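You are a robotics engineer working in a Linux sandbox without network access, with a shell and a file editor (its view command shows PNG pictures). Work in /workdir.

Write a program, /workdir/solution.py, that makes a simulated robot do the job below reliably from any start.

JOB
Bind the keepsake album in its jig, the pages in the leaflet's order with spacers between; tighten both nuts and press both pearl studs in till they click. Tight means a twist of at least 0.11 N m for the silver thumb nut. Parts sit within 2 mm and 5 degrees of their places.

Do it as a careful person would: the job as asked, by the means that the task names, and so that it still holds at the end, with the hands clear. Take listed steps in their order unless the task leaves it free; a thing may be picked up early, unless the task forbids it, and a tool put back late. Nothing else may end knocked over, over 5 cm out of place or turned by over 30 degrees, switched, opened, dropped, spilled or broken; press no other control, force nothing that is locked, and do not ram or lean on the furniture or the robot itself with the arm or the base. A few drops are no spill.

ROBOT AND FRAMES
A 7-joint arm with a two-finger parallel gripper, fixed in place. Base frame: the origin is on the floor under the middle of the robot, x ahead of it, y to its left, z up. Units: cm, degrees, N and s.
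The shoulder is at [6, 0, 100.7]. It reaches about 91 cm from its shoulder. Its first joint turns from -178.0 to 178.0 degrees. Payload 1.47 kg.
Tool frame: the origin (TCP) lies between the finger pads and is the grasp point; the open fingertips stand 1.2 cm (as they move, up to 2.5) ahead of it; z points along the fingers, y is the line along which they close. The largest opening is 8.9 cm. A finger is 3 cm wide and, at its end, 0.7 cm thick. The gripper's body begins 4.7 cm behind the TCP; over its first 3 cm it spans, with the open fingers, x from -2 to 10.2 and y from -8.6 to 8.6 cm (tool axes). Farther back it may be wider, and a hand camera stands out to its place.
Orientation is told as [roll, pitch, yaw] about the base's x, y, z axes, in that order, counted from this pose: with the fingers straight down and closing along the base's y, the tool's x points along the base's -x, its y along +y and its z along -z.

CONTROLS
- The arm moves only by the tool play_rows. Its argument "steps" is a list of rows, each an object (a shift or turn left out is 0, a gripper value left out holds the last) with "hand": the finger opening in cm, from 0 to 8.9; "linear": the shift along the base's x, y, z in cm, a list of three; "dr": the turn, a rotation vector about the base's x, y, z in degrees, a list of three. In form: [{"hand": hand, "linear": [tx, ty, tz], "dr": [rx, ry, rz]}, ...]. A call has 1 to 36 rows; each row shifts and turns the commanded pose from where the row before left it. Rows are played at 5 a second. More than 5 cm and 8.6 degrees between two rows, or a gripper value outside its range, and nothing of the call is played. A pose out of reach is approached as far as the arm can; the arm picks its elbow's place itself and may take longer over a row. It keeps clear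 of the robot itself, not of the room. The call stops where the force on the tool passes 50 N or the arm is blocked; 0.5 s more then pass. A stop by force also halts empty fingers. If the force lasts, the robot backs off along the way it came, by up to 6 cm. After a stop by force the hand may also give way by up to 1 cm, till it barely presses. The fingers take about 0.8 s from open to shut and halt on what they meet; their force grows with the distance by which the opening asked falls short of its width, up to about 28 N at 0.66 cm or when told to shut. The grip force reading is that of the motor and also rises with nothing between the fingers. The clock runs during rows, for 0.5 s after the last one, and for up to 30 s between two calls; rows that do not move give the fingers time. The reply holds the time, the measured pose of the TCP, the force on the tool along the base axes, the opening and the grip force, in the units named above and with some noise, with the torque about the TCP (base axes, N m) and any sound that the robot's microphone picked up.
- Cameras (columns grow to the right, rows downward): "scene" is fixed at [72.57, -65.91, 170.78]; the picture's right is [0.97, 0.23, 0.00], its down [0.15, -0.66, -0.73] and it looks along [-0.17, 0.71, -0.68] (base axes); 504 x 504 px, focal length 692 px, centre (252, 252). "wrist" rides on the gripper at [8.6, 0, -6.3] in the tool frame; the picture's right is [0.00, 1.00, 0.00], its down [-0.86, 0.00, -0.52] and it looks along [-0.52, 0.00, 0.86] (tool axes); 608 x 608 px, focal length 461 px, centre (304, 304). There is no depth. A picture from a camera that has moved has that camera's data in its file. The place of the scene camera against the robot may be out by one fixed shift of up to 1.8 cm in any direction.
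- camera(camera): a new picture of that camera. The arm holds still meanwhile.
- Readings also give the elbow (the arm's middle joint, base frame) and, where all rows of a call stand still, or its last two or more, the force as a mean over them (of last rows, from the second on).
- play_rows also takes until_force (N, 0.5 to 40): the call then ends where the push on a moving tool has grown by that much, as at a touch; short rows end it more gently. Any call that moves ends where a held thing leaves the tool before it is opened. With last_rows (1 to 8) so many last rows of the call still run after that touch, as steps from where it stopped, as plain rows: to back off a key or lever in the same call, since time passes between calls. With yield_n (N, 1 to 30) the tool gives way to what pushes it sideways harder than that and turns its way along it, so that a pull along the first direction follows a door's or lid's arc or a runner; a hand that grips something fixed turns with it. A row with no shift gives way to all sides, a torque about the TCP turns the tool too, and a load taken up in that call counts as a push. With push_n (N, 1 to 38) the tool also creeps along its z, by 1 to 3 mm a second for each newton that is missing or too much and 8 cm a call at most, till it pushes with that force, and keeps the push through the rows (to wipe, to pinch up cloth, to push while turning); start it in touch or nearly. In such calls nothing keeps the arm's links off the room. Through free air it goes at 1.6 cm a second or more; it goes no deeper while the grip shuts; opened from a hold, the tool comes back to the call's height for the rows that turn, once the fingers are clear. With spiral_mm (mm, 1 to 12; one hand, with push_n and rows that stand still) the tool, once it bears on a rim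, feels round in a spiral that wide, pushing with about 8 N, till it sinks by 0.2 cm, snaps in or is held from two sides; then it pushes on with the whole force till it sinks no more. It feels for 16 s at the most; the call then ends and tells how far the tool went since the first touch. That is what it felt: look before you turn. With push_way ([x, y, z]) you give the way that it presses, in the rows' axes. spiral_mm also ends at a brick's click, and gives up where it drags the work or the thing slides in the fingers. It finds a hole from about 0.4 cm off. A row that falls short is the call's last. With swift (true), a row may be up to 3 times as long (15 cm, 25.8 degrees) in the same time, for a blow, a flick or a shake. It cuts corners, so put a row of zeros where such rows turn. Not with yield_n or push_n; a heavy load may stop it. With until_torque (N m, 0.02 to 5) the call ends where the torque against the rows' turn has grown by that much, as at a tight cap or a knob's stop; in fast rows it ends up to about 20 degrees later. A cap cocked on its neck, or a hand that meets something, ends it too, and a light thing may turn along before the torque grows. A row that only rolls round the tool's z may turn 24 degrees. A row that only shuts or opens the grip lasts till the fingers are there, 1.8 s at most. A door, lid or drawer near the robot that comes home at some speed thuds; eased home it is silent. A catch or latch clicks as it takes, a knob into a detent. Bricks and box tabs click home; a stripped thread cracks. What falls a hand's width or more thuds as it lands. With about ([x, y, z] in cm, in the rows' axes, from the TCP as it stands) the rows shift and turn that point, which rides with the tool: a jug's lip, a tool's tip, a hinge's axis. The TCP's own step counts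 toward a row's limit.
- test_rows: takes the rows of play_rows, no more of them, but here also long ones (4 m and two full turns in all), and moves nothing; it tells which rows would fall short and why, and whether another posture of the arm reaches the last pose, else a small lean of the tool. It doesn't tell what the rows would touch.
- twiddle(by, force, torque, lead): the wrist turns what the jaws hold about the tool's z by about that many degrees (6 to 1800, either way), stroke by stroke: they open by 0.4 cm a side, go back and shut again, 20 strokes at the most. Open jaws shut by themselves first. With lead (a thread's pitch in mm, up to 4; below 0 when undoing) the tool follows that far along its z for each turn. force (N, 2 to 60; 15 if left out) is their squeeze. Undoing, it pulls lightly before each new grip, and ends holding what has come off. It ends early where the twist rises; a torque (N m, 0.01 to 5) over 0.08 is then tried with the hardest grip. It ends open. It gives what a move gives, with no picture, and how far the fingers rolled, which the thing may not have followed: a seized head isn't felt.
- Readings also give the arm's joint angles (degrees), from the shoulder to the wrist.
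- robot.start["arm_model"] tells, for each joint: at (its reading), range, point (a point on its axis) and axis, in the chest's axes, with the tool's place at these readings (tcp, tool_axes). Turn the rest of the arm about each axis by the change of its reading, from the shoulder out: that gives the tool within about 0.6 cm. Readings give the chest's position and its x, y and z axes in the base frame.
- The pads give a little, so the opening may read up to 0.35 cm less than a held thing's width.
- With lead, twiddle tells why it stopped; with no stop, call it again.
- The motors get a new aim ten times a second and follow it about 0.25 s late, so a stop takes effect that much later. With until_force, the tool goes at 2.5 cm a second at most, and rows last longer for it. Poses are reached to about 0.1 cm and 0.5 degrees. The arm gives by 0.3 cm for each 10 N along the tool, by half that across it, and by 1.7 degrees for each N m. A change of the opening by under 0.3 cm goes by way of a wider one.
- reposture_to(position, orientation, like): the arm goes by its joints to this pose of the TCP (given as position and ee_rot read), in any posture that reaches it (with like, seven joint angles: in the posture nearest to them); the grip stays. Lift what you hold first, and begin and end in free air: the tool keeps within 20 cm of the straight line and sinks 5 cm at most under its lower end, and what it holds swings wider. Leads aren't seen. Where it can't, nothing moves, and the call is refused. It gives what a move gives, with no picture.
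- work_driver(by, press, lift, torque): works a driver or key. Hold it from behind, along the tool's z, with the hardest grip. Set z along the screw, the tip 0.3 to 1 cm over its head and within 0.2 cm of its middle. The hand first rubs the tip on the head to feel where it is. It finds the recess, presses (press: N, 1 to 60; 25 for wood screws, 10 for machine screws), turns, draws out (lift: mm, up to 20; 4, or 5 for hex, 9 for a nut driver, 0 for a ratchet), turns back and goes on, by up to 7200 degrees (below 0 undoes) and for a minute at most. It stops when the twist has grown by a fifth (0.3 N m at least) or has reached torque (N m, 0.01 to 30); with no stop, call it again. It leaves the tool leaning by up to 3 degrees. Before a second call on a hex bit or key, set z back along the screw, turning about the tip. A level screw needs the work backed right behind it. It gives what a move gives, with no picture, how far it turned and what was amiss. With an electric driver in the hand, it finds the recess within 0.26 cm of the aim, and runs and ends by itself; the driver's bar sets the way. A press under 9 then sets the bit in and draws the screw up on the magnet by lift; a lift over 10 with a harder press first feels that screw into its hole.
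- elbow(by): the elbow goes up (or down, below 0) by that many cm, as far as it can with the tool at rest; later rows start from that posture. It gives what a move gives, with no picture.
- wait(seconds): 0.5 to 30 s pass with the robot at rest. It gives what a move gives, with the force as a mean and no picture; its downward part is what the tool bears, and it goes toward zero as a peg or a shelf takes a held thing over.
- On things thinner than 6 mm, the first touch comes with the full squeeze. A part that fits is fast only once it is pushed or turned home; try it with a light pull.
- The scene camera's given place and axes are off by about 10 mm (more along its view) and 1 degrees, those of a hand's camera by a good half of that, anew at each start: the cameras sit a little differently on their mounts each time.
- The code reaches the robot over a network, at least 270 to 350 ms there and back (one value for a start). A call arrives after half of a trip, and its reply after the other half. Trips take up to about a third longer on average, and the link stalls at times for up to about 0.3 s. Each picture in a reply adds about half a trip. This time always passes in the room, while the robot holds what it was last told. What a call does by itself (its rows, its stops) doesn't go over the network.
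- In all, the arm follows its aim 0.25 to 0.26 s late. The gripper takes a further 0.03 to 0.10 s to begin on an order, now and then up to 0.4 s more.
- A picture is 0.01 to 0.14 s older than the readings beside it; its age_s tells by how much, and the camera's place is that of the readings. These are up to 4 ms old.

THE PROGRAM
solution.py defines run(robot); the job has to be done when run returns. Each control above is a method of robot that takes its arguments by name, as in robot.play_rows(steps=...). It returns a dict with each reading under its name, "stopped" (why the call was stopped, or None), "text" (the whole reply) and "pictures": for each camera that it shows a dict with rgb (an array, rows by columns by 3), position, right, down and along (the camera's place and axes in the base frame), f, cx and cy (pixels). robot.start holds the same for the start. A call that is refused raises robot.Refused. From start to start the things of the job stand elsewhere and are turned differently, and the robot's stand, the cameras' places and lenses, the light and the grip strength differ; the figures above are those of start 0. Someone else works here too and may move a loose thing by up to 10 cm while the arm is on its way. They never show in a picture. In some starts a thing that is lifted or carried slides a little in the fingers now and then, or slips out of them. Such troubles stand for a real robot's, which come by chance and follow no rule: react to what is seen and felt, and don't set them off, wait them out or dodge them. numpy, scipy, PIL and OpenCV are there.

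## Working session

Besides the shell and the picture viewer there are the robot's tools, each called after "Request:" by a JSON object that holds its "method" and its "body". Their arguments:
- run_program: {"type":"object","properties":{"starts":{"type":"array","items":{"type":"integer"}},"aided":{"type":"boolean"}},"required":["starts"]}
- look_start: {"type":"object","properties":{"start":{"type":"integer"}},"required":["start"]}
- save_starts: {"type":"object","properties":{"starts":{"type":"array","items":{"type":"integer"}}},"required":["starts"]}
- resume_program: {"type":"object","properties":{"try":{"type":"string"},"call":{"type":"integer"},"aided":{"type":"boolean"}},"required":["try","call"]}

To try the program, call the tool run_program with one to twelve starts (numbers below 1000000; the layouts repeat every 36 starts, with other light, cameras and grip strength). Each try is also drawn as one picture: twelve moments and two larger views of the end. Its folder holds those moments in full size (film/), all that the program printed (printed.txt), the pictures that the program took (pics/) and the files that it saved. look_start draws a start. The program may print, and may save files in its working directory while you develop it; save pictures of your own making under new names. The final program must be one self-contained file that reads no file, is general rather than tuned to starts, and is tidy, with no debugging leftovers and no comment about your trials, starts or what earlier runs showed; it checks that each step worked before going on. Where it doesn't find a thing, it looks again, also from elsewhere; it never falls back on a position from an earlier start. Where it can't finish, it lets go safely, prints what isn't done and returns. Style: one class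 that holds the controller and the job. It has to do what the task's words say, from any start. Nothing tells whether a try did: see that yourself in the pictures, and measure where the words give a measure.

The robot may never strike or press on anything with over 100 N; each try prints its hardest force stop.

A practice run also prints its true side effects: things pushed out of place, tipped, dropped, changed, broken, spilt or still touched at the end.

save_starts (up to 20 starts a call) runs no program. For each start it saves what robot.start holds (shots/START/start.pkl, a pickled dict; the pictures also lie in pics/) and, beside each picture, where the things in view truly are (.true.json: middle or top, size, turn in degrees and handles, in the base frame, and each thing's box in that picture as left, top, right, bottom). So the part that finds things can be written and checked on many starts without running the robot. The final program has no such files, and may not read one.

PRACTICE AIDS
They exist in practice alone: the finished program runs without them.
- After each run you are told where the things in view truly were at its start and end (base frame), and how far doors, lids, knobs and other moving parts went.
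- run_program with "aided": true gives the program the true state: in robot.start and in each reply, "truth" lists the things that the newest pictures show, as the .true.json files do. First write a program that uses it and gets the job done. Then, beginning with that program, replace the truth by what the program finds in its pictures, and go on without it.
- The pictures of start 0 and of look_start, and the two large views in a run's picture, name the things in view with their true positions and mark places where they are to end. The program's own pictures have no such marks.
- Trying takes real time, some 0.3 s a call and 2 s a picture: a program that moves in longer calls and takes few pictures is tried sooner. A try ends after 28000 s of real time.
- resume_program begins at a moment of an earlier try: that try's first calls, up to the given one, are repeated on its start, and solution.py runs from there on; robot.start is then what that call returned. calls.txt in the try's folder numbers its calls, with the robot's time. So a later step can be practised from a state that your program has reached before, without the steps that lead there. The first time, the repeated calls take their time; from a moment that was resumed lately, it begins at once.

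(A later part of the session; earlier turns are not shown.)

```bash
cd /workdir && cat src/40_stock.py src/45_pick.py
```

```text
    # ---------------------------------------------------------------- taking stock

    def look_at(self, target, distance, leans=(31, 20, 40, 10, 50, 0, 60), pixel=(0, -20)):
        """A picture of a point from the first side that the hand can safely get to, or None."""
        obstacles, ahead = self.obstacles(), bearing(self.jig[:3, 0]) - 90
        for farther, lean, side in product((0, 5, 10), leans, (0, -30, 30, -60, 60)):
            tool = self.looking(target, distance + farther, self.tool_axes(ahead + side, lean), pixel)
            if (self.reaches(tool) and self.clearance(tool, WIDE_OPEN, obstacles) > 1.5
                    and self.clearance(tool, 0, obstacles) > 0.5 and self.travel(tool, WIDE_OPEN)):
                return self.snap()
        return None

    def read_leaflet(self):
        for distance, leans in ((46, (62, 56, 50)), (52, (56, 50, 44)), (40, (64, 58, 52))):
            view = self.look_at(carry(self.jig, (2, 16, 11)), distance, leans)
            sheet = view and self.spot_leaflet(view)
            order = sheet is not None and self.page_order(view, sheet)
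            if order:
                self.fixtures["leaflet"] = [box(sheet, 21.1, (-15.6, 15), (-19, 0.2))]
                return order
        raise Unfinished("the leaflet could not be read")

    def loose(self, kind):
        return [part for part in self.parts if part.kind is kind and not part.done]

    def placed(self, kind):
        return [part for part in self.parts if part.kind is kind and part.done]

    def survey(self, wanted=None, aside=(0, 0)):
        """Looks over the table: all of it, or until a part of the wanted kind turns up."""
        for x, y, distance in SURVEY:
            if not self.loose(wanted):
                self.take_stock(carry(self.jig, (x + aside[0], y + aside[1], 0)), distance)

    def take_stock(self, spot, distance=32):
        """Looks down on a spot and notes the parts, the rests and the bare table around it."""
        spot = np.r_[spot[:2], self.table]
        view = self.look_at(spot, distance)
        if view is None:
            return
        top = self.album[:3, 3] + Z * max([part.frame[2, 3] - self.table for part in self.parts if part.done] + [1])
        areas = [(spot + 1.5 * Z, 26)] + [(top + 0.7 * Z, 7)] * int(length(top - spot) < 15)
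        for kind, (middle, radius) in product((SPACER, COVER, *PAGES), areas):
            if kind is SPACER or not self.placed(kind):
                for frame in self.spot_plates(view, kind, middle, radius):
                    if not self.threaded(kind, frame) and (kind is not SPACER or frame[2, 3] < middle[2] + 2.5):
                        self.enter(kind, frame, view)
        for kind, place in self.small_things(view, spot + 0.9 * Z, 26):
            self.enter(kind, pose(place=place), view)
        for cover in self.placed(COVER):
            for kind, place in self.small_things(view, cover.frame[:3, 3] + 0.8 * Z, 6):
                x, y, _ = local(cover.frame, place)
                if max(abs(x) - PAGE_LENGTH / 2, abs(y) - PAGE_WIDTH / 2, 1 - np.hypot(abs(x) - POST_X, y - POST_Y)) < 0:
                    self.enter(kind, pose(place=place), view)
        for rest, kinds in ((SPACER_REST, [SPACER]), (PAGE_REST, PAGES)):
            places = [part.frame[:3, 3] for kind in kinds for part in self.loose(kind)]
            if rest.name not in self.fixtures and len(places) > 3 and length(np.mean(places, 0) - spot) < 18:
                self.note_rest(view, rest, np.mean(places, 0), 23)
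        bare = self.flatten(view, self.bare_table(view), self.jig, MAP_HALF, MAP_SCALE)
        self.tabletop |= cv2.morphologyEx(bare, cv2.MORPH_CLOSE, np.ones((9, 9)))

    def note_rest(self, view, rest, around, radius):
        """Notes a rest and its rails, if the picture shows it within a radius of a point."""
        for frame in self.spot_plates(view, rest, np.r_[around[:2], self.table + 0.8], radius)[:1]:
            frame = pose(turn(Z * bearing(frame[:3, 0])), (*frame[:2, 3], self.table + 0.8))
            self.fixtures[rest.name] = [box(frame, *rest.spans)] + [
                box(frame @ shift(x), 0.4, rest.width / 2, (0, 0.8)) for x in rest.rails]

    def threaded(self, kind, frame):
        """Whether a plate at this pose has both posts through its holes."""
        holes = local(self.album, carry(frame, [(x, y, 0) for x, y, _ in kind.holes[:2]]))
        return (length(np.c_[abs(holes[:, 0]) - POST_X, holes[:, 1] - POST_Y]) < 0.5).all()

    def enter(self, kind, frame, view):
        """Notes a part that was seen, unless it is known from a better view."""
        pixel = self.project(view, frame[:3, 3])
        seen = Record(kind=kind, frame=frame, doubt=length(pixel - view.centre), done=False, grip=None)
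        for part in self.parts:
            apart = length(self.project(view, part.frame[:3, 3]) - pixel)
            if (part.kind is kind and not part.done and (kind is not SPACER or apart < 18) if kind.flat
                    else not part.kind.flat and apart < 20):
                if seen.doubt < part.doubt and not part.done:
                    vars(part).update(vars(seen))
                return
        if kind.flat or self.misses(seen) < 3:
            self.parts.append(seen)

    def misses(self, part):
        """How often a close look has found nothing where this part seems to be."""
        return sum(kind is part.kind and length(place - part.frame[:3, 3]) < 1.5 for kind, place in self.missed)

    def lose(self, part):
        """Forgets where a part was, and looks for it around there."""
        self.parts = [other for other in self.parts if other is not part]
        self.take_stock(part.frame[:3, 3])

    def miss(self, part):
        """Notes that a part could not be had at its place, and looks for it anew."""
        self.missed.append((part.kind, part.frame[:3, 3]))
        self.lose(part)

    def examine(self, part):
        """Takes a close look at a part, and tells whether it is there."""
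        place, kind = part.frame[:3, 3], part.kind
        if kind.flat:
            view = self.look_at(place, 22)
            frame = view and self.confirm_plate([view], kind, part.frame)
        else:
            views = [self.look_at(place, 19, pixel=(aside, -60)) for aside in (-170, 170)]
            part.kind, frame = all(views) and self.confirm_round(views, place) or (kind, None)
        if frame is None or any(length((other.frame - frame)[:3, 3]) < 0.3 + 0.6 * (not kind.flat)
                                for other in self.placed(part.kind)):
            self.miss(part)
            return False
        part.frame, part.doubt = frame, 0
        self.parts = [other for other in self.parts if other is part or other.done or other.kind is not part.kind
                      or length((other.frame - frame)[:3, 3]) > 0.8]
        return part.kind is kind

    def by_jig(self, part):
        """Whether a part lies on the jig or the album, or against them."""
        return gap([box(part.frame, *part.kind.spans)], [box(self.jig, 7.6, 4.1, (0, 8))]) < 0.3

    def find(self, kind):
        """The next loose part of a kind: a fallen one, or else the handiest. If none is known, it searches."""
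        def rank(part):
            misses, fallen = self.misses(part), self.by_jig(part) or part.doubt == np.inf
            return misses - 4 * fallen, length(part.frame[:3, 3] - SHOULDER)

        for aside in ((0, 0), (-5, 6), (5, -6)):
            self.survey(kind, aside)
        if not self.loose(kind):
            raise Unfinished(f"no {kind.name} was found")
        return min(self.loose(kind), key=rank)

    # ---------------------------------------------------------------- picking up

    def ease_to(self, goal, heights, touch=2.5):
        """Comes down on a pose by stages, making good the arm's lag; tells whether it was stopped."""
        return any(self.play([self.corrected(moved(goal, height * Z))], step=0.2, rest=2, until_force=touch)
                   for height in heights)

    def plate_pinches(self, part):
        """Ways to pinch a plate across its width, square to it or with the fingertips level.

        Each way is its cost, its depth and the tool's pose.
        """
        kind, roll = part.kind, np.degrees(np.arcsin(part.frame[2, 1]))
        for slant, side in product((roll,) if kind is SPACER or abs(roll) < 3 else (0, roll), (0, 180)):
            stand = nudge(part.frame, (-slant, 0, 0, 0, 0, 0))
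            slant = abs(slant) * (kind is not SPACER)
            stand = nudge(stand, (0, 0, side, 0, 0, -kind.width / 2 * np.sin(np.radians(slant))))
            for lean in (0, 7, -7, 14, -14, 22, -22, 30, 38, 46, 53, 58):
                axes = self.tool_axes(0, lean)
                for offset, depth in product((0, 0.8, -0.8, 1.6, -1.6, 2.5, 3.5),
                                             (0.55, 0.45, 0.35, 0.28, 0.2, 0.14)):
                    tips = (offset, 0, FINGER_HALF_WIDTH * abs(axes[2, 0]) - depth)
                    yield (abs(lean) / 10 + 0.7 * abs(offset) + slant / 4 - 5 * depth, depth,
                           stand @ pose(axes, tips - self.fingertip(kind.width) * axes[:, 2]))

    def round_pinches(self, part):
        """Ways to pinch a nut or a stud, best those across its axis that let it be stood upright."""
        axis, bite = part.frame[:3, 2], 0.4 if part.kind is NUT else 0.24
        for yaw in range(0, 360, 15) if abs(axis[2]) > 0.99 else bearing(axis) + np.arange(0, 360, 30):
            slant = abs((turn(Z * -yaw) @ axis)[1]) * (abs(axis[2]) <= 0.99)
            pitch = bearing((turn(Z * -yaw) @ axis)[[2, 0]]) if axis[2] < 0.99 else 0
            for lean in {np.clip(pitch, -22, 56), -20, -10, 0, 10, 20, 30, 40, 48, 56}:
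                askew = (lean - pitch + 180) % 360 - 180
                left = abs(askew - np.clip(askew, -22, 56))
                axes = self.tool_axes(yaw, lean)
                for offset, share in product((0, 0.5, -0.5, 0.9, -0.9, 1.15, -1.15), (1, 0.75, 0.5)):
                    middle = (offset, 0, self.fingertip(part.kind.width) - share * bite)
                    yield (left / 4 + abs(askew) / 20 + abs(offset) - 3 * share + 60 * (slant > 0.01) + 20 * slant,
                           share * bite + 0.2, pose(axes, part.frame[:3, 3] - axes @ middle))

    def failures(self, tool):
        """How often a pinch like this one has come to nothing."""
        return sum((abs(tool - other) < (0.3, 0.3, 0.3, 1.2)).all() for other in self.failed_pinches)

    def choose_pinch(self, part, suits=None):
        """The best pinch that is in reach and clear of other things, and whose grip suits, or None."""
        def cost(way):
            return way[0] - way[2][:3, 1] @ self.tool[:3, 1] / 4 + 1.5 * self.failures(way[2])

        obstacles, width, unsuitable = self.obstacles(part), part.kind.width, set()
        ways = self.plate_pinches(part) if part.kind.flat else self.round_pinches(part)
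        for _, depth, tool in sorted(ways, key=cost):
            grip, raised = np.linalg.inv(tool) @ part.frame, moved(tool, 3 * Z)
            key = tuple(grip[:3, 0 if part.kind.flat else 2:].round(2).flat)
            if key in unsuitable or not (self.reaches(tool) and self.reaches(raised, 0.3)):
                continue
            for opening in (width + 1.2, width + 0.7):
                hand = self.hand_boxes(tool, opening)
                if (gap(hand[:6] + self.finger_boxes(tool, width), obstacles) > 0.05
                        and gap(hand[6:] + self.hand_boxes(raised, opening), obstacles) > 0.5):
                    if suits is None or suits(grip):
                        return Record(tool=tool, opening=opening, depth=depth)
                    unsuitable.add(key)
                    break
        return None

    def last_look(self, part):
        """The pose of a part that still lies under the hand, or None."""
        view = self.snap()
        if part.kind.flat:
            return self.confirm_plate([view], part.kind, part.frame)
        frame, share = self.fit([view], part.kind, part.frame, (0.2, 0.1), (1, 1, 9, 20, 20, 20))
        return part.frame if share > 0.5 and length(frame[:3, 3] - part.frame[:3, 3]) < 0.15 else None

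    def pick(self, part, suits=None):
        """Picks a part up in a way that suits, after a last look from just above it.

        A part that has eluded that look before, but was found there again, is hidden and taken unseen.
        Returns None if there is no such way, else whether the part came along.
        """
        plan = self.choose_pinch(part, suits)
        if plan is None:
            return None
        hovers = (moved(plan.tool, up * Z - back * plan.tool[:3, 2]) for up, back in ((6, 0), (3, 3), (3, 0)))
        if not any(self.reaches(hover, 0.3) and self.travel(hover, plan.opening) for hover in hovers):
            self.failed_pinches.append(plan.tool)
            return None
        frame = self.last_look(part)
        if frame is None and not part.doubt and self.misses(part) > 1:
            frame = part.frame
        if frame is None:
            self.failed_pinches.append(plan.tool)
            self.miss(part)
            return False
        part.frame, part.doubt = frame, 0
        pinch = self.choose_pinch(part, suits)
        if not pinch or length(turn_between(plan.tool, pinch.tool)) > 25 or length((plan.tool - pinch.tool)[:3, 3]) > 3:
            return False
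        if not self.grip_at(part, pinch):
            self.failed_pinches.append(pinch.tool)
        return self.held is part

    def grip_at(self, part, pinch):
        """Comes down, shuts the fingers and lifts; tells whether the part came along.

        A page that lies flat is pinched gently, with the fingertips pressed onto what it lies on.
        """
        pressed, width = moved(pinch.tool, -0.3 * Z), part.kind.width
        others = [box(other.frame, *other.kind.spans) for other in self.parts if other is not part]
        shallow = pinch.depth < 0.25 and gap(self.finger_boxes(pressed, width + 0.75), others) > 0
        opening = width + 0.75 if shallow else pinch.opening
        self.play([moved(pinch.tool, 3 * Z), moved(pinch.tool, 1.6 * Z)], hand=opening, step=1.5, rest=2)
        if self.ease_to(pinch.tool, (1.0, 0)) and not shallow:
            self.play([moved(self.tool, 0.08 * Z)])
        if self.tool[2, 3] - pinch.tool[2, 3] < pinch.depth - 0.08 * (not shallow):
            if shallow:
                self.play([self.corrected(moved(pinch.tool, -0.6 * Z))], step=0.2, rest=3)
            self.set_hand(width - 0.45 if shallow else max(0, width - 1.5))
            self.held, part.grip = part, np.linalg.inv(self.tool) @ part.frame
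        part.doubt = np.inf
        by_posts = gap([box(part.frame, *part.kind.spans)], self.fixtures["posts"]) < 0.3
        self.play([moved(self.tool if shallow else self.aim, 0.6 * Z)], step=0.3, rest=0)
        self.play([moved(self.aim, (POST_TOP if by_posts else 2.4) * Z)], step=1.2)
        return self.holding(0 if shallow else 0.1)
< truncated lines 261-264 >
...   part = self.held
        if part and not (1 - give) * part.kind.width - 0.35 < self.reading["opening"] < 1.1 * part.kind.width + 0.05:
            part.frame, self.held = self.tool @ part.grip, None
            part.frame[2, 3] = min(part.frame[2, 3], self.table + 1.5)
            self.set_hand(part.kind.width + 0.7)
        return self.held is not None

    def measure_grip(self):
        """Finds how the held part lies in the fingers; tells whether it could."""
        part, view = self.held, self.snap()
        guess = self.tool @ part.grip
        if part.kind.flat:
            stiffness = (2 if part.kind is SPACER else 0.1, 0.05, 0, 0, 0, 0)
            fits = (self.fit([view], part.kind, guess @ shift(slip), (0.8, 0.5, 0.25, 0.12), stiffness)
                    for slip in (0, 1, -1, 2, -2))
        else:
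            guesses = [guess] + [frame for _, frame in self.round_guesses(view, part.kind, guess[:3, 3])[:2]]
            fits = (self.fit([view], part.kind, self.squared(frame), (0.2, 0.12, 0.08), (9, 0.3, 9, 9, 9, 9))
                    for frame in guesses)
        support = 0.7
        for frame, share in fits:
            if share > support:
                part.grip, support = np.linalg.inv(self.tool) @ frame, share
            if support > 0.82:
                break
        return support > 0.7

    def squared(self, frame):
        """A round part's pose with its axis square to the fingers' closing, which is then its y."""
        closing = self.tool[:3, 1]
        across = unit(np.cross(closing, frame[:3, 2]))
        return pose(np.c_[across, closing, np.cross(across, closing)], frame[:3, 3])

    # ---------------------------------------------------------------- putting down

    def let_go(self, rise=5.0):
        part, self.held = self.held, None
        part.frame = self.tool @ part.grip
        self.set_hand(min(self.reading["opening"], part.kind.width) + 0.85)
        self.play([moved(self.aim, 1.0 * Z), moved(self.aim, rise * Z)], step=1.5, rest=2)

    def on_table(self, points):
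        cells = ((local(self.jig, points)[:, :2] + MAP_HALF) * MAP_SCALE).round().astype(int)
        return self.tabletop[tuple(np.clip(cells[:, ::-1], 0, np.subtract(self.tabletop.shape, 1)).T)].all()

    def inside_table(self, point):
        """How far a point lies inside the table's outline."""
        cell = (local(self.jig, point)[:2] + MAP_HALF) * MAP_SCALE
        return cv2.pointPolygonTest(cv2.convexHull(cv2.findNonZero(self.tabletop)), tuple(cell), True) / MAP_SCALE

    def resting_places(self, part):
        """Tool poses that set the held part on free table, as nearly upright as the hand allows."""
        kind, (x, _, z), obstacles = part.kind, part.grip[:3, 2], self.obstacles()[1:]
        pitch = bearing(np.array([-z, x]))
        lean, ahead = np.clip(pitch, -21, 56), bearing(self.jig[:3, 0])
        next_leans = (0,) if abs(pitch - lean) < 20 else (0, 54)
        body = corners(box(np.eye(4), *kind.spans)) if kind.flat else np.r_[kind.rims, kind.skin]
        spots = sorted(lattice(range(-28, 40, 2), range(-16, 9, 2), range(-210, 31, 30)),
                       key=lambda spot: length((spot - (0, -10, -60)) * (1, 1, 0.04)))
        for margin, (x, y, side) in product((1.5, 0.3), spots):
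            place, tool = carry(self.jig, (x, y, 0)), pose(self.tool_axes(ahead + side, lean))
            yaw = bearing((tool @ part.grip)[:3, 0]) if kind.flat else ahead + side
            room = box(pose(turn(Z * yaw), place), kind.spans[0] + margin, kind.width / 2 + margin + 0.5, (0, 2))
            if not self.on_table(corners(room)) or gap([room], obstacles) < 0:
                continue
            fingers = np.concatenate([corners(solid) for solid in self.finger_boxes(tool, kind.width)])
            lowest = np.r_[carry(tool @ part.grip, body), fingers][:, 2].min()
            tool[:3, 3] = place - (*(tool @ part.grip)[:2, 3], lowest - 0.06)
            later = [pose(axes, place + Z - self.fingertip(kind.width) * axes[:, 2] + axes[2, 0] * Z)
                     for axes in (self.tool_axes(ahead + side, other) for other in next_leans)]
            if all(self.reaches(other) and self.reaches(moved(other, 6 * Z))
                   and gap(self.hand_boxes(other, kind.width + 1.2), obstacles) > margin / 1.5
                   for other in [tool] + later):
                yield tool

    def put_down(self):
        """Sets the held part down for a better grip: on free table, or else back where it lay."""
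        back = self.held.frame @ np.linalg.inv(self.held.grip)
        for tool in chain(islice(self.resting_places(self.held), 3), [back]):
            arrived = self.travel(moved(tool, 3 * Z))
            if not self.holding():
                return
            if arrived:
                self.ease_to(tool, (0.8, 0))
                self.let_go()
                return
        raise Unfinished(f"there was no room to put the {self.held.kind.name} down")

    # ---------------------------------------------------------------- things that no pinch can take

    def slide_rest(self, way):
        """Slides the emptied page rest over the table by one of its rails; tells whether it did."""
        solids = self.fixtures[PAGE_REST.name]
        for rail in solids[2:4]:
            frame = pose(turn(Z * bearing(rail[:3, 1])), carry(rail, (0, -0.25, 1)))
            pinch = self.choose_pinch(Record(kind=RAIL, frame=frame))
            if pinch and self.travel(moved(pinch.tool, 3 * Z), pinch.opening) and not self.ease_to(pinch.tool, (1, 0)):
                self.set_hand(0)
                start, gripped = self.tool, self.reading["opening"] > 0.3
                self.play([moved(self.aim, way * gripped)], step=0.5, rest=2, until_force=10)
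                way = (self.tool - start)[:3, 3] * (1, 1, 0)
                self.fixtures[PAGE_REST.name] = [moved(solid, way) for solid in solids]
                self.set_hand(pinch.opening)
                self.play([moved(self.aim, 4 * Z)], step=1.5)
                return gripped
        return False

    def make_room(self, part):
        """Slides the emptied page rest away from a plate that lies by it; tells whether it did."""
        rest = self.fixtures.get(PAGE_REST.name)
        if not rest or self.rest_home is not None or gap([box(part.frame, *part.kind.spans)], rest) > 5:
            return False
        others = [solid for solid in self.obstacles(part)[1:] if not any(solid is own for own in rest)]
        outward = part.frame[:3, 3] - SHOULDER
        for way in sorted(lattice((0, -2, -4), (-4, -6, -8), (0,)) @ self.jig[:3, :3].T, key=outward.dot):
            room = gap([moved(rest[0], way), moved(rest[0], way / 2)], others)
            if self.inside_table(rest[0][:3, 3] + way) > 4 and room > min(1, gap(rest[:1], others) - 0.1):
                self.rest_home = rest[0][:3, 3]
                return self.slide_rest(way)
        return False

    def restore_rest(self):
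        """Slides the page rest back to where it stood, and looks for it anew where the fingers miss it."""
        for _ in range(4 if self.rest_home is not None else 0):
            place = self.fixtures[PAGE_REST.name][0][:3, 3]
            if length(self.rest_home - place) < 1:
                self.rest_home = None
                return
            view = not self.slide_rest(self.rest_home - place) and self.look_at(place, 40)
            if view:
                self.note_rest(view, PAGE_REST, place, 10)

    def tiptoe(self, place, heading, lean, opening):
        """The pose that leans along a heading, with the fingers' lowest corners on both sides of a place."""
        axes = self.tool_axes(heading + 180, lean)
        return pose(axes, place - axes @ (-FINGER_HALF_WIDTH, 0, self.fingertip(opening)))

    def swivels(self, part, obstacles):
        """Ways to turn a plate lengthwise toward the robot, each as its cost and the tool's poses."""
        ahead, half = bearing(part.frame[:3, 3] - SHOULDER), part.kind.width / 2
        for side, skew, offset, last in product((0, 180), (44, 34), (0, 1.5), (20, 8)):
            frame = nudge(part.frame, (0, 0, side, 0, 0, 0))
            off = (bearing(frame[:3, 0]) - ahead + 180) % 360 - 180
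            sense = np.sign(off)
            stagger = sense * half * np.tan(np.radians(skew))
            edges = carry(frame, [(stagger - offset, half, 0), (-stagger - offset, -half, 0)])
            spin = pose(turn(Z * (sense * (FORK_SKEW - last) - off)), edges.mean(0)) @ shift(*-edges.mean(0))
            room = min(gap([box(spin @ frame, *part.kind.spans)], obstacles[1:]), 0.5)
            headings = np.linspace(ahead + off - sense * skew, ahead - sense * last, 14)
            for depth, lean in product((0.6, 0.35, 0.25), (30, 38, 46, 54)) if 50 - last < abs(off) < 105 else ():
                pivot = np.r_[edges.mean(0)[:2], max(edges[:, 2].min() - depth, self.table + 0.04)]
                yield (abs(off) / 20 - room - last / 20 - 5 * depth + lean / 50,
                       [self.tiptoe(pivot, heading, lean, FORK_OPENING) for heading in headings])

    def swivel(self, part):
        """Turns a plate where it lies, between open fingers that stand astride it askew."""
        obstacles, body = self.obstacles(part), [box(part.frame, *part.kind.spans)]
        for _, tools in sorted(self.swivels(part, obstacles), key=lambda way: way[0]):
            above = moved(tools[0], 2.5 * Z)
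            if (all(self.reaches(tool, 0.3) for tool in (tools[0], tools[-1], above))
                    and self.clearance(tools[0], FORK_OPENING, body) > 0.05
                    and all(self.clearance(tool, FORK_OPENING, obstacles) > 0.03 for tool in tools)):
                if not self.travel(above, FORK_OPENING):
                    return False
                self.ease_to(tools[0], (1.0, 0))
                self.play([self.corrected(tool) for tool in tools[1:]])
                self.set_hand(WIDE_OPEN)
                self.play([moved(self.tool, Z), moved(self.tool, 3 * Z)], step=1.5)
                return True
        return False

    def hook(self, part):
        """Draws a plate toward the robot, with the shut fingertips behind its far edge."""
        obstacles = self.obstacles(part)
        near = np.sign(((SHOULDER - part.frame[:3, 3]) * (1, 1, 0)) @ part.frame[:3, :3])
        for x, depth, lean in product((3, 4.3, 0), (0.33, 0.22), (30, 38, 46, 54, 58)):
            edge = carry(part.frame, (near[0] * x, -near[1] * part.kind.width / 2, -depth))
            out = unit((edge - SHOULDER) * (1, 1, 0))
            tool = self.tiptoe(edge + 0.55 * out, bearing(out), lean, 0)
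            hand = self.hand_boxes(tool, 0) + self.hand_boxes(moved(tool, -HOOK_PULL * out), 0)
            if self.reaches(tool, 0.2) and gap(hand, obstacles) > 0.03 and self.travel(moved(tool, 2.5 * Z), 0):
                self.ease_to(tool, (1.0, 0))
                self.play([moved(self.aim, -HOOK_PULL * out)], step=0.4, until_force=6)
                self.play([moved(self.tool, 0.4 * out + Z), moved(self.tool, 4 * Z)], step=1.5)
                return True
        return False

    def drags(self, part, obstacles):
        """Shifts that take a plate away from the album onto the table, each with its cost."""
        kind, (x, y, _) = part.kind, part.frame[:3, 3]
        album = self.fixtures["posts"] + [box(other.frame, *other.kind.spans) for other in self.parts if other.done]
        landed = pose(turn(Z * bearing(part.frame[:3, 0])), (x, y, self.table + kind.size[2]))
        for heading, far in product(range(0, 360, 30), (3, 4.5, 6, 8)):
            way = far * turn(Z * heading) @ self.jig[:3, 0]
            gaps = [gap([box(moved(part.frame, share * way), *kind.spans)], album) for share in (0, 0.15, 0.4, 0.7)]
            if min(gaps[1:]) > min(gaps[0], 0) - 0.05 and self.inside_table(part.frame[:3, 3] + way) > 3:
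                yield far / 6 - min(gap([box(moved(landed, way), *kind.spans)], obstacles[1:]), 1.5), way

    def drag(self, part):
        """Drags a plate away from the album, with the shut fingertips pressed on its face."""
        obstacles, half = self.obstacles(part), part.kind.size / 2
        for _, way in sorted(self.drags(part, obstacles), key=lambda drag: drag[0])[:12]:
            for spot, side, lean in product(((0, 0), (0, 0.5), (0, -0.5), (0.5, 0), (-0.5, 0)),
                                            (180, 135, -135, 90, -90, 0), (15, 30)):
                touch = carry(part.frame, half * (*spot, 0))
                tool = self.tiptoe(touch, bearing(way) + side, lean, 0)
                end = moved(tool, way + (self.table + part.kind.size[2] - touch[2]) * Z)
                if (all(self.reaches(other) for other in (moved(tool, 3 * Z), tool, end))
                        and self.clearance(tool, 0, obstacles) > 0.03
                        and all(gap(self.hand_boxes(other, 0)[2:], obstacles) > 0.3 for other in self.sweep(tool, end))
                        and self.travel(moved(tool, 3 * Z), 0)):
                    self.ease_to(tool, (1.5, 0.8, -0.4))
                    self.play([moved(self.aim, way)], step=0.25, push_n=3, push_way=[0, 0, -1], until_force=12)
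                    self.play([moved(self.tool, Z), moved(self.tool, 5 * Z)], step=1.5)
                    return True
        return False

    def bring_near(self, part):
        """Shifts a plate that no pinch can take, and looks for the part again."""
        wide = part.kind.width == PAGE_WIDTH
        if (part.kind.flat and self.by_jig(part) and self.drag(part)
                or wide and (part.kind is COVER and self.make_room(part) or self.swivel(part) or self.hook(part))):
            self.lose(part)
        else:
            self.miss(part)

    def rearrange(self, part):
        """Deals with a part that offers no suitable grip: by a closer look around it, or by shifting it."""
        body = [box(part.frame, *part.kind.spans)]
        doubtful = [part] if part.doubt else [
            other for other in self.parts
            if other.doubt and not other.done and gap([box(other.frame, *other.kind.spans)], body) < 1.5]
        for other in doubtful:
            self.examine(other)
        if not doubtful:
            picked = self.pick(part)
            if picked:
                self.measure_grip()
                self.put_down()
            elif picked is None:
                self.bring_near(part)

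    def fetch(self, kind, suits):
        """Gets a part of this kind into the fingers with a grip that suits, shifting it first if need be."""
        for _ in range(20):
            part = self.find(kind)
            if (part.doubt == np.inf or part.doubt and not kind.flat) and not self.examine(part):
                continue
            picked = self.pick(part, suits)
            if picked:
                return part
            if picked is None:
                self.rearrange(part)
        raise Unfinished(f"a {kind.name} could not be picked up")
```

```bash
cd /workdir && cat src/60_job.py src/70_run.py; cat dev.py drop2.py whole.py st.sh build.sh
```

```text
    # ---------------------------------------------------------------- the stack

    def release_height(self, seat, grip, kind):
        """How far over its seat a plate must be let go for the fingers to stay clear, or None."""
        if abs(grip[1, 2]) > 0.12:
            return None
        obstacles = self.obstacles()
        for height in np.arange(0.05, min(0.9, self.table + POST_TOP - seat[2, 3] - 0.25), 0.05):
            tool = moved(seat @ np.linalg.inv(grip), height * Z)
            if not (self.reaches(tool) and self.reaches(moved(tool, 6 * Z), 0.3)):
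                return None
            if gap(self.hand_boxes(tool, kind.width + 0.7) + self.finger_boxes(tool, kind.width), obstacles) > 0.1:
                return height
        return None

    def thread_plate(self, seat):
        """Lowers the held plate over the posts and lets it go just over its seat; tells whether it did."""
        part = self.held
        entry = moved(seat, (self.table + POST_TOP + part.kind.size[2] - seat[2, 3]) * Z)
        for aside in ((0, 0), (0, 0), (0.15, 0), (-0.15, 0), (0, 0.15), (0, -0.15)):
            above = moved(entry @ np.linalg.inv(part.grip), 1.6 * Z)
            if not (self.travel(above) and self.holding() and self.measure_grip()):
                return False
            height = self.release_height(seat, part.grip, part.kind)
            if height is None:
                return False
            if not self.ease_to(entry @ shift(*aside) @ np.linalg.inv(part.grip), (1.0, 0.6, 0.25, -0.5), 8):
                tool = moved(seat @ np.linalg.inv(part.grip), height * Z)
                self.ease_to(tool, np.linspace(self.tool[2, 3] - tool[2, 3], 0, 3)[1:], 8)
                if self.holding():
                    self.let_go()
                return True
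            self.play([moved(self.aim, 1.8 * Z)], step=0.6)
            if not self.holding():
                return False
        return False

    def on_posts(self, kind, seat):
        """The pose of a plate that has the posts through it, at its seat or hanging over it, or None."""
        stiffness = (2 if kind is SPACER else 0.1, 0.1, 0, 0, 0, 0)
        for pixel in ((0, -170), (90, -60)):
            view, fits = self.look_at(seat[:3, 3], 20, pixel=pixel), []
            for height in np.arange(0, self.table + POST_TOP + 0.4 - seat[2, 3], 0.8) if view else ():
                guess = moved(seat, height * Z)
                if length(self.face_colour(view, kind, guess)[:2] - kind.colour) < 0.22:
                    frame, share = self.fit([view], kind, guess, (0.5, 0.3, 0.15), stiffness)
                    if share > 0.55 and self.threaded(kind, frame) and frame[2, 3] > seat[2, 3] - 0.35:
                        fits.append((share, frame))
                        if share > 0.85:
                            break
            if fits:
                return max(fits, key=lambda fit: fit[0])[1]
        return None

    def press_down(self, top):
        """Pushes whatever hangs on the posts down to that height, with a fingertip outside each post."""
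        tool = pose(self.tool_axes(bearing(self.album[:3, 0]) - 90),
                    carry(self.album, (0, POST_Y + 0.7, top + self.fingertip(8.4))))
        above = moved(tool, (POST_TOP + 1 - top) * Z)
        if self.travel(above, 8.4):
            self.ease_to(tool, np.linspace(POST_TOP + 0.6 - top, 0.05, 4), 6)
            self.play([above], step=1.5)

    def stack(self, kind, top):
        """Puts the next plate on the posts, with its upper face at that height."""
        def seat():
            return self.album @ shift(0, POST_Y if kind is SPACER else 0, top)

        for _ in range(5):
            part = self.fetch(kind, lambda grip: self.release_height(seat(), grip, kind) is not None)
            self.thread_plate(seat())
            if self.holding():
                self.put_down()
                continue
            for _ in range(3):
                frame = self.on_posts(kind, seat())
                if frame is None:
                    break
                if frame[2, 3] < self.table + top + 0.3 and angle(frame[:3, 2], Z) < 4:
                    if kind is not SPACER:
                        self.note_album(frame)
                    part.frame, part.done = seat(), True
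                    return
                self.press_down(top)
            if frame is not None and frame[2, 3] < self.table + POST_TOP - 0.7:
                raise Unfinished(f"a {kind.name} does not lie flat on the stack")
        raise Unfinished(f"a {kind.name} would not go onto the posts")

    # ---------------------------------------------------------------- nuts and studs

    def upright_tool(self, kind, grip, seat, spare):
        """The tool pose that holds a round part upright at its seat, with room to open, or None."""
        obstacles, up = self.obstacles(), grip[:3, 2]
        lean = bearing(np.array([-up[2], up[0]]))
        for side in (-90, 0, -180, -60, -120, -30, -150, 30, -210, 90) if abs(up[1]) < 0.3 and -30 < lean < 65 else ():
            axes = self.tool_axes(bearing(self.album[:3, 0]) + side, lean)
            tool = pose(axes, seat - axes @ grip[:3, 3])
            hand = self.hand_boxes(tool, kind.width + 0.85)
            if (self.reaches(tool) and self.reaches(moved(tool, 4 * Z)) and gap(hand[6:], obstacles) > 0.4
                    and gap(hand[:6] + self.finger_boxes(tool, kind.width), obstacles) > spare):
                return tool
        return None

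    def view_album(self):
        """Two close views of the front cover on the stack, which also tell its pose."""
        cover = self.placed(COVER)[0]
        views = [self.look_at(cover.frame[:3, 3], 18, pixel=(aside, -60)) for aside in (-130, 130)]
        if not all(views):
            raise Unfinished("the album could not be looked at")
        for view, part in product(views, self.placed(NUT) + self.placed(STUD)):
            self.blank(view, view.clear, box(part.frame, *part.kind.spans))
        frame, share = self.fit(views, COVER, cover.frame, (0.5, 0.3, 0.15))
        if share < 0.5:
            raise Unfinished("the front cover is not in its place")
        cover.frame = frame
        self.note_album(frame)
        return views, frame

    def lifts_album(self):
        """Raises the held part a little, and goes back down if the album comes along with it."""
        low, before = self.tool, self.snap()
        self.play([moved(self.aim, 0.32 * Z)], step=0.2, rest=2)
        after = self.snap()
        points = carry(self.placed(COVER)[0].frame, lattice(np.arange(-5.6, 5.7, 0.1), np.arange(-2.7, 2.8, 0.1), (0,)))
        points = points[self.shown(before, points) & self.shown(after, points)]
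        with_hand, with_table = (abs(self.sample(view, after.rgb, points) - self.sample(before, before.rgb, points)).mean()
                                 for view in (before, after))
        if with_hand < with_table:
            self.ease_to(low, (0,), 3)
        return with_hand < with_table

    def insert(self, kind, mouth, depth):
        """Fetches a round part and touches down with it around a point until its foot sinks in there.

        The first touch is beside the point: it tells how far from the camera the part is held.
        Returns the part, still held, or None.
        """
        def seated(grip, spare=-0.1):
            return self.upright_tool(kind, grip, mouth - (kind.spans[2][0] + depth) * Z, spare)

        part, clicks = self.fetch(kind, lambda grip: seated(grip, 0.22) is not None), self.clicks
        for probes in PROBES:
            tool = seated(part.grip)
            if tool is None or not (self.travel(moved(tool, 1.7 * Z)) and self.holding() and self.measure_grip()):
                break
            tool = seated(part.grip)
            if tool is None or not self.travel(moved(tool, 1.7 * Z)):
                break
            for along, across in (BESIDE, *probes):
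                aside = along * np.cross(tool[:3, 1], Z) + across * tool[:3, 1]
                self.ease_to(moved(tool, aside + depth * Z), (0.8, 0.55, 0.35, -depth - 0.4), 3)
                if not self.holding():
                    return None
                if self.clicks > clicks:
                    return part
                high = self.tool[2, 3] - tool[2, 3] - depth
                if (along, across) == BESIDE:
                    ray = tool[:3, :3] @ (part.grip - self.mount)[:3, 3]
                    error = ray * np.clip(high, -0.35, 0.35) / ray[2]
                    part.grip, tool = moved(part.grip, -error @ tool[:3, :3]), moved(tool, error)
                elif high < -depth / 2:
                    return part
                if self.lifts_album():
                    return part
        if self.holding():
            self.put_down()
        return None

    def straddle(self, nut):
        """Sets the open fingers on both sides of a nut on its post; tells whether it could."""
        tool = pose(self.tool_axes(bearing(self.album[:3, 0]) - 90),
                    nut.frame[:3, 3] + (self.fingertip(NUT.width) - 0.25) * Z)
        return self.travel(moved(tool, 3 * Z), NUT.width + 1.2) and not self.ease_to(tool, (1.6, 1.0, 0))

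    def leave_nut(self):
        self.set_hand(NUT.width + 1.2)
        self.play([moved(self.aim, 1.0 * Z), moved(self.aim, 4 * Z)], step=1.5, rest=2)

    def tighten(self, nut):
        """Takes the nut anew along its axis and turns it until it resists; tells whether it did."""
        if not self.straddle(nut):
            return False
        start = self.tool
        for _ in range(4):
            reason = self.note(self.robot.twiddle(by=1800, force=15, torque=NUT_TORQUE, lead=NUT_LEAD))["stopped"]
            if reason:
                break
        nut.frame = moved(nut.frame, (self.tool[2, 3] - start[2, 3]) * Z)
        self.leave_nut()
        stall = re.search(r"about ([\d.]+) N m", reason or "")
        return "torque asked" in (reason or "") or bool(stall) and float(stall[1]) > TIGHT_ENOUGH

    def seat_album(self):
        """Draws the bound album off the jig's rim by a nut, if one of its edges stands too high."""
        nut = self.placed(NUT)[0]
        for _ in range(4):
            cover = self.view_album()[1]
            edges = lattice((-PAGE_LENGTH / 2, PAGE_LENGTH / 2), (-PAGE_WIDTH / 2, PAGE_WIDTH / 2), (0,))
            excess = carry(cover, edges)[:, 2] - self.table - np.tile((FORE_EDGE_TOP, SPINE_TOP), 2)
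            if excess.max() < 0.26:
                return
            nut.frame = cover @ shift(np.sign(local(cover, nut.frame[:3, 3])[0]) * POST_X, POST_Y, 0.65)
            if self.straddle(nut):
                self.set_hand(NUT.width - 0.5)
                way = unit(self.album[:3, :3] @ (-excess @ np.sign(edges)))
                self.play([moved(self.aim, 0.35 * way)], step=0.1, rest=2, until_force=4)
                self.leave_nut()
        raise Unfinished("the album does not lie flat in its jig")

    def nut_on_post(self, views, foot):
        """The pose of a nut that the views show on the post at this pose, or None."""
        fits = [self.fit(views, NUT, foot @ shift(z=height), (0.2, 0.12, 0.08), (9, 9, 9, 3, 3, 0))
                for height in (0.65, 0.9, 1.15, 1.4)]
        frame, share = max(fits, key=lambda fit: fit[1])
        return frame if share > 0.6 and length(local(foot, frame[:3, 3])[:2]) < 0.3 else None

    def fasten(self, x):
        """Screws a nut down tight on the post at this x, and returns it."""
        nut = None
        for _ in range(6):
            views, cover = self.view_album()
            foot = cover @ shift(x, POST_Y)
            seen = nut and self.nut_on_post(views, foot)
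            if seen is None:
                if nut:
                    self.lose(nut)
                guess = pose(place=carry(foot, POST_PROUD * Z))
                tip, share = self.fit(views, POST, guess, (0.2, 0.12, 0.08), (9, 9, 9, 3, 3, 3))
                nut = self.insert(NUT, (tip if share > 0.6 else guess)[:3, 3], 0.4)
                if not nut:
                    continue
                self.let_go(3)
            else:
                nut.frame = seen
            if self.tighten(nut):
                nut.frame, nut.done = foot @ shift(z=0.65), True
                return nut
        raise Unfinished("a nut would not go onto its post")

    def press_stud(self, x):
        """Sets a stud into the cover's hole at this x and presses it till it clicks."""
        for _ in range(6):
            hole, clicks = self.view_album()[1] @ shift(x, STUD_Y), self.clicks
            stud = self.insert(STUD, hole[:3, 3], 0.3)
            if not stud:
                continue
            self.let_go(3)
            tool = pose(self.tool_axes(bearing(self.album[:3, 0]) - 90),
                        carry(hole, (0, -0.3, 1.1 + self.fingertip(0))))
            if self.clicks == clicks and self.travel(moved(tool, 2 * Z), 0):
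                self.ease_to(tool, (1.0, 0), 4)
                for force in (10, 20, 30):
                    if self.clicks == clicks:
                        self.play([], rest=6, push_n=force)
                self.play([moved(self.tool, 3 * Z)], step=1.0)
            if self.clicks > clicks:
                stud.frame, stud.done = hole @ shift(z=0.35), True
                return
        raise Unfinished("a stud would not click in")

    # ---------------------------------------------------------------- the job

    def build_stack(self):
        """Stacks a spacer and a page in turn, in the leaflet's order, and the front cover last."""
        self.find_jig()
        pages, top = self.read_leaflet(), BACK_COVER_TOP
        self.survey()
        for page in pages + [COVER]:
            for kind in (SPACER, page):
                top += kind.size[2] + 0.007
                self.stack(kind, top)
        self.restore_rest()

    def fasten_nuts(self):
        """Screws on both nuts, then tries them again, since each draws the stack down under the other."""
        for nut in [self.fasten(x) for x in (-POST_X, POST_X)]:
            if not any(self.tighten(nut) for _ in range(3)):
                raise Unfinished("a nut did not stay tight")

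    def press_studs(self):
        for x in (-STUD_X, STUD_X):
            self.press_stud(x)

    def leave(self):
        """Sets down whatever is held, puts the page rest back and takes the hand clear."""
        if self.holding():
            self.put_down()
        if self.jig is not None:
            self.restore_rest()
            self.withdraw()

    def do_job(self):
        steps = [("stacking the album", self.build_stack), ("tightening the nuts", self.fasten_nuts),
                 ("pressing in the studs", self.press_studs), ("seating the album in its jig", self.seat_album)]
        try:
            while steps:
                steps[0][1]()
                steps.pop(0)
            print("The album is bound.")
        except (Unfinished, self.robot.Refused) as trouble:
            print(f"Stopped, since {trouble}. Not done: {', '.join(name for name, _ in steps)}.")
        try:
            self.leave()
        except (Unfinished, self.robot.Refused) as trouble:
            print(f"The hand could not be cleared, since {trouble}.")


def run(robot):
    AlbumBinder(robot).do_job()
import sys, pickle, copy; sys.path.insert(0,'/workdir')
from main import *
np.set_printoptions(precision=2,suppress=True,linewidth=220)
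def say(m):
    for n in ('steps.txt','log.txt'):
        with open(n,'a') as f: print(m,file=f)
class Dev(AlbumBinder):
    verbose=True
    def play(s,path,**k):
        r=super().play(path,**k); l=s.reading
        g=path[-1] if len(path) else s.tool
        with open('log.txt','a') as f: print(f"{l['t']:.0f} play",s.tool[:3,3] if s.jig is None else local(s.jig,s.tool[:3,3]),'lag',local(s.aim,s.tool[:3,3]) if not r else '',turn_between(g,s.tool).round(1),(r or '')[:40],'F',l['ft_force'],'o',l['opening'],np.round(l['joint angles']).astype(int),file=f)
        return r
    def note(s,r,aim=None):
        if r.get('heard'): say(f"{r.get('t')} HEARD {r['heard']}")
        return super().note(r,aim)
    def snap(s):
        r=s.listen(s.robot.camera(camera='wrist')); v=s.hand_view(r['pictures']['wrist']); s.n=getattr(s,'n',0)+1; s.truth=r.get('truth',[])
        pickle.dump(dict(truth=s.truth,f=v.focal,centre=v.centre,parts=[(p.kind.name,p.frame,p.done) for p in s.parts],held=s.held and (s.held.kind.name,s.held.grip),rgb=v.rgb.astype(np.uint8),tool=v.tool,opening=s.reading['opening'],mount=s.mount,jig=s.jig,tint=s.tint,fixtures=s.fixtures),open(f'v{s.n:03d}.pkl','wb')); return v
def loadview(f):
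    d=pickle.load(open(f,'rb')); b=AlbumBinder(Record(start=dict(ee_rot=[0,0,0],position=[0,0,0],opening=d['opening'],stopped=None,pictures=dict(wrist=dict(right=X,down=Y,along=Z,position=Z)))))
    b.tool=d['tool']; b.mount=d['mount']; b.jig=d['jig']; b.tint=d['tint']; b.fixtures=d.get('fixtures',{})
    if b.jig is not None: b.table=b.jig[2,3]
    b.truth=d.get('truth',[]); b.parts=[Record(kind=KINDS[n],frame=F,done=dn,doubt=0,grip=None) for n,F,dn in d.get('parts',[])]; b.d=d
    cx,cy=d.get('centre',np.array([303.5,303.5]))+0.5
    return b,b.hand_view(dict(rgb=d['rgb'],f=d.get('f',460.7),cx=cx,cy=cy))
def sv(n,im): cv2.imwrite(f'/workdir/v/{n}.png',np.clip(im,0,255).astype(np.uint8)[:,:,::-1])
def quickstart(c):
    c.verbose=False; c.find_jig(); print('cal',c.jig[:3,3],bearing(c.jig[:3,0]),(np.linalg.inv(CAMERA_MOUNT)@c.mount)[:3,3])

def desc(F,J=None):
    if J is not None: F=np.linalg.inv(J)@F
    return f"{F[:3,3]} yaw {bearing(F[:3,0]):.1f} tilt {(F[:3,:3].T@swing(Z,F[:3,2]))[:2].round(1)}"
KINDS={k.name:k for k in list(globals().values())+PAGES if isinstance(k,Record) and hasattr(k,'name')}
def saving(c,names=('survey','stack','fasten','press_stud')):
    def wrap(name):
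        base=getattr(c,name)
        def f(*a,**k):
            r=base(*a,**k)
            if name!='survey' or not a:
                c.note(c.robot.wait(seconds=0.5),c.aim); c.k=getattr(c,'k',0)+1; save(c,f's{c.k}')
            return r
        setattr(c,name,f)
    for n in names:
        if hasattr(c,n): wrap(n)
    _twiddle(c)
def _twiddle(c):
    base=c.robot.twiddle
    def f(**k):
        r=base(**k); say(f"{r['t']:.0f} twiddle {local(c.jig,r['position'])} {extra(r)[-170:]}"); return r
    c.robot.twiddle=f
def save(c,name):
    """keep the controller's state, to go on with resume_program"""
    d={k:v for k,v in vars(c).items() if k not in('robot','reading') and not callable(v)}
    pickle.dump(d,open(name+'.state','wb')); print('SAVED',name,'t',c.reading['t'])
def restore(robot,path):
    r=robot.wait(seconds=0.5); c=Dev(Record(start=r)); c.robot=robot; d=pickle.load(open('/workdir/runs/'+path+'.state','rb')); vars(c).update(d)
    for p in c.parts: p.kind=KINDS[p.kind.name]
    c.note(r,d['aim']); return c
def extra(r):
    keys=('t:','position','ee_rot','ft_force','wrist_torque','opening','grasp_force','joint angles','elbow','chest','mean force')
    return ' | '.join(l for l in r['text'].split('\n') if not l.startswith(keys))
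def tr(r,name):
    return [(t['centre'],t['yaw'],t['tilt']) for t in r.get('truth',[]) if name in t['name']]

def _wrap(name,show):
    base=getattr(AlbumBinder,name)
    def f(s,*a,**k):
        r=base(s,*a,**k)
        try: m=show(s,r,*a,**k)
        except Exception as e: m='ERR '+repr(e)
        if m is not None:
            m=f"{s.reading['t']:.0f} v{getattr(s,'n',0)} {name}: {m}"
            with open('steps.txt','a') as f: print(m,file=f)
            with open('log.txt','a') as f: print(m,file=f)
        return r
    setattr(Dev,name,f)
def gd(g): return f"{g[:3,3]} pitch {bearing(np.array([-g[2,2],g[0,2]])):.1f} roll {np.degrees(np.arcsin(g[1,2])):.1f}"
def lean_of(T): return f"lean {angle(T[:3,2],-Z):.0f} yaw {bearing(T[:3,1])-90:.0f}"
_wrap('examine',lambda s,r,p:f"{r} {p.kind.name} {desc(p.frame,s.jig)}")
_wrap('lose',lambda s,r,p:f"{p.kind.name} was {local(s.jig,p.frame[:3,3])} now {[local(s.jig,q.frame[:3,3]).round(1).tolist() for q in s.loose(p.kind)]}")
_wrap('grip_at',lambda s,r,p,k:f"{r} {p.kind.name} {desc(p.frame,s.jig)} {lean_of(k.tool)} d{k.depth:.2f} o{s.reading['opening']} {gd(p.grip) if p.grip is not None else ''}")
_wrap('measure_grip',lambda s,r:f"{r} {gd(s.held.grip)} {s.dbg}")
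_wrap('pick',lambda s,r,p,f=None:None if r else f"{r} {p.kind.name} {desc(p.frame,s.jig)}")
_wrap('put_down',lambda s,r:f"{local(s.jig,s.tool[:3,3])} {lean_of(s.tool)}")
_wrap('on_posts',lambda s,r,k,seat:f"{k.name} {r is not None and desc(r,seat)} {s.dbg[0]}")
_wrap('press_down',lambda s,r,t:f"{t}")
_wrap('follow',lambda s,r,p,o=None:None if r else f"FAILED path {p and len(p)} {s.reading['stopped']} {np.round(s.reading['joint angles'])}")
_wrap('ease_to',lambda s,r,g,h,t=2.5:f"stopped at {local(s.jig,s.tool[:3,3])-local(s.jig,g[:3,3])} F {s.reading['ft_force']} {s.reading['stopped'][:40]}" if r else None)
_wrap('tighten',lambda s,r,n:f"{r} {local(s.jig,s.tool[:3,3])} {extra(s.reading)[-150:]}")
_wrap('insert',lambda s,r,k,m,d:f"{bool(r)} {k.name} mouth {local(s.jig,m)} foot {r and local(s.jig,carry(s.tool@r.grip,(0,0,k.spans[2][0])))}")
_wrap('view_album',lambda s,r:f"{desc(r[1],s.jig)}")
_wrap('lifts_album',lambda s,r:r or None)
_wrap('calibrate',lambda s,r,b:f"{r} {desc(s.jig)} mount {local(CAMERA_MOUNT,s.mount[:3,3])} {turn_between(CAMERA_MOUNT,s.mount)}")
_wrap('read_leaflet',lambda s,r:[k.name[:-5] for k in r])
_wrap('survey',lambda s,r,*a:None if a else ' '.join(f"{p.kind.name.split()[0 if p.kind.flat else 1]}{local(s.jig,p.frame[:3,3]).round(1)}" for p in s.parts)+' '+str(list(s.fixtures)))
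_wrap('slide_rest',lambda s,r,w:f"{r} {w@s.jig[:3,:3]} now {local(s.jig,s.fixtures['page rest'][0][:3,3])}")
_wrap('hook',lambda s,r,p:f"{r} {desc(p.frame,s.jig)} {lean_of(s.tool)}")
_wrap('swivel',lambda s,r,p:f"{r} {desc(p.frame,s.jig)} {lean_of(s.tool)}")
_wrap('note_rest',lambda s,r,v,k,a,rad:f"{k.name} {k.name in s.fixtures and desc(s.fixtures[k.name][0],s.jig)[:32]}")
_wrap('nut_on_post',lambda s,r,v,f:f"{r is not None and desc(r,f)}")
_wrap('go_home',lambda s,r:f"{np.round(s.reading['joint angles'])}")
_wrap('seat_album',lambda s,r:'done')
_wrap('leave_nut',lambda s,r:None)
_wrap('drag',lambda s,r,p:f"{r} {desc(p.frame,s.jig)} {lean_of(s.tool)} end {local(s.jig,s.tool[:3,3])}")
_wrap('route',lambda s,r,g,o=None:None if r else f"NONE to {local(s.jig,g[:3,3])} {lean_of(g)} from {local(s.jig,s.aim[:3,3])}")
import sys; sys.path.insert(0,'/workdir')
from dev import *
import dev
class Dropper(Dev):
    P=0.35; KINDS=lambda s,k:k.flat
    def follow(s,path,opening=None):
        part=s.held
        if (part and path and len(path)>3 and s.KINDS(part.kind) and length(local(s.jig,(path[-1]@part.grip)[:3,3])[:2])<5 and s.step not in s.falls and s.rng.random()<s.P):
            k=max(1,len(path)-s.rng.integers(0,4)); s.play(path[:k],rest=0)
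            s.falls[s.step]=part.kind.name
            say(f"{s.reading['t']:.0f} DROP {part.kind.name} {k}/{len(path)} {desc(s.tool@part.grip,s.jig)}")
            s.set_hand(part.kind.width+0.8); s.set_hand(max(0,part.kind.width-1.5)); return False
        return super().follow(path,opening)
    @property
    def step(s): return sum(p.done for p in s.parts)
def run(robot):
    c=Dropper(robot); c.falls={}; c.rng=np.random.default_rng(int(robot.start['pictures']['wrist']['rgb'].sum())%100000); dev._twiddle(c)
    try: c.build_stack(); print('STACKED')
    except Unfinished as e: print('FAILED',e,'at step',c.step)
    c.leave(); print('t',c.reading['t'],c.falls)
import sys; sys.path.insert(0,'/workdir')
from dev import *
import dev
def run(robot):
    c=Dev(robot); dev._twiddle(c); c.do_job(); print('t',c.reading['t'])
#!/bin/bash
# st.sh RUN from-pattern count
grep -v -E "measure_grip: True|ease_to" runs/$1/steps.txt | grep -A${3:-20} -m1 -E "$2" | sed 's/  */ /g' | cut -c1-${4:-160}
#!/bin/bash
cd /workdir; cat src/*.py > main.py
```

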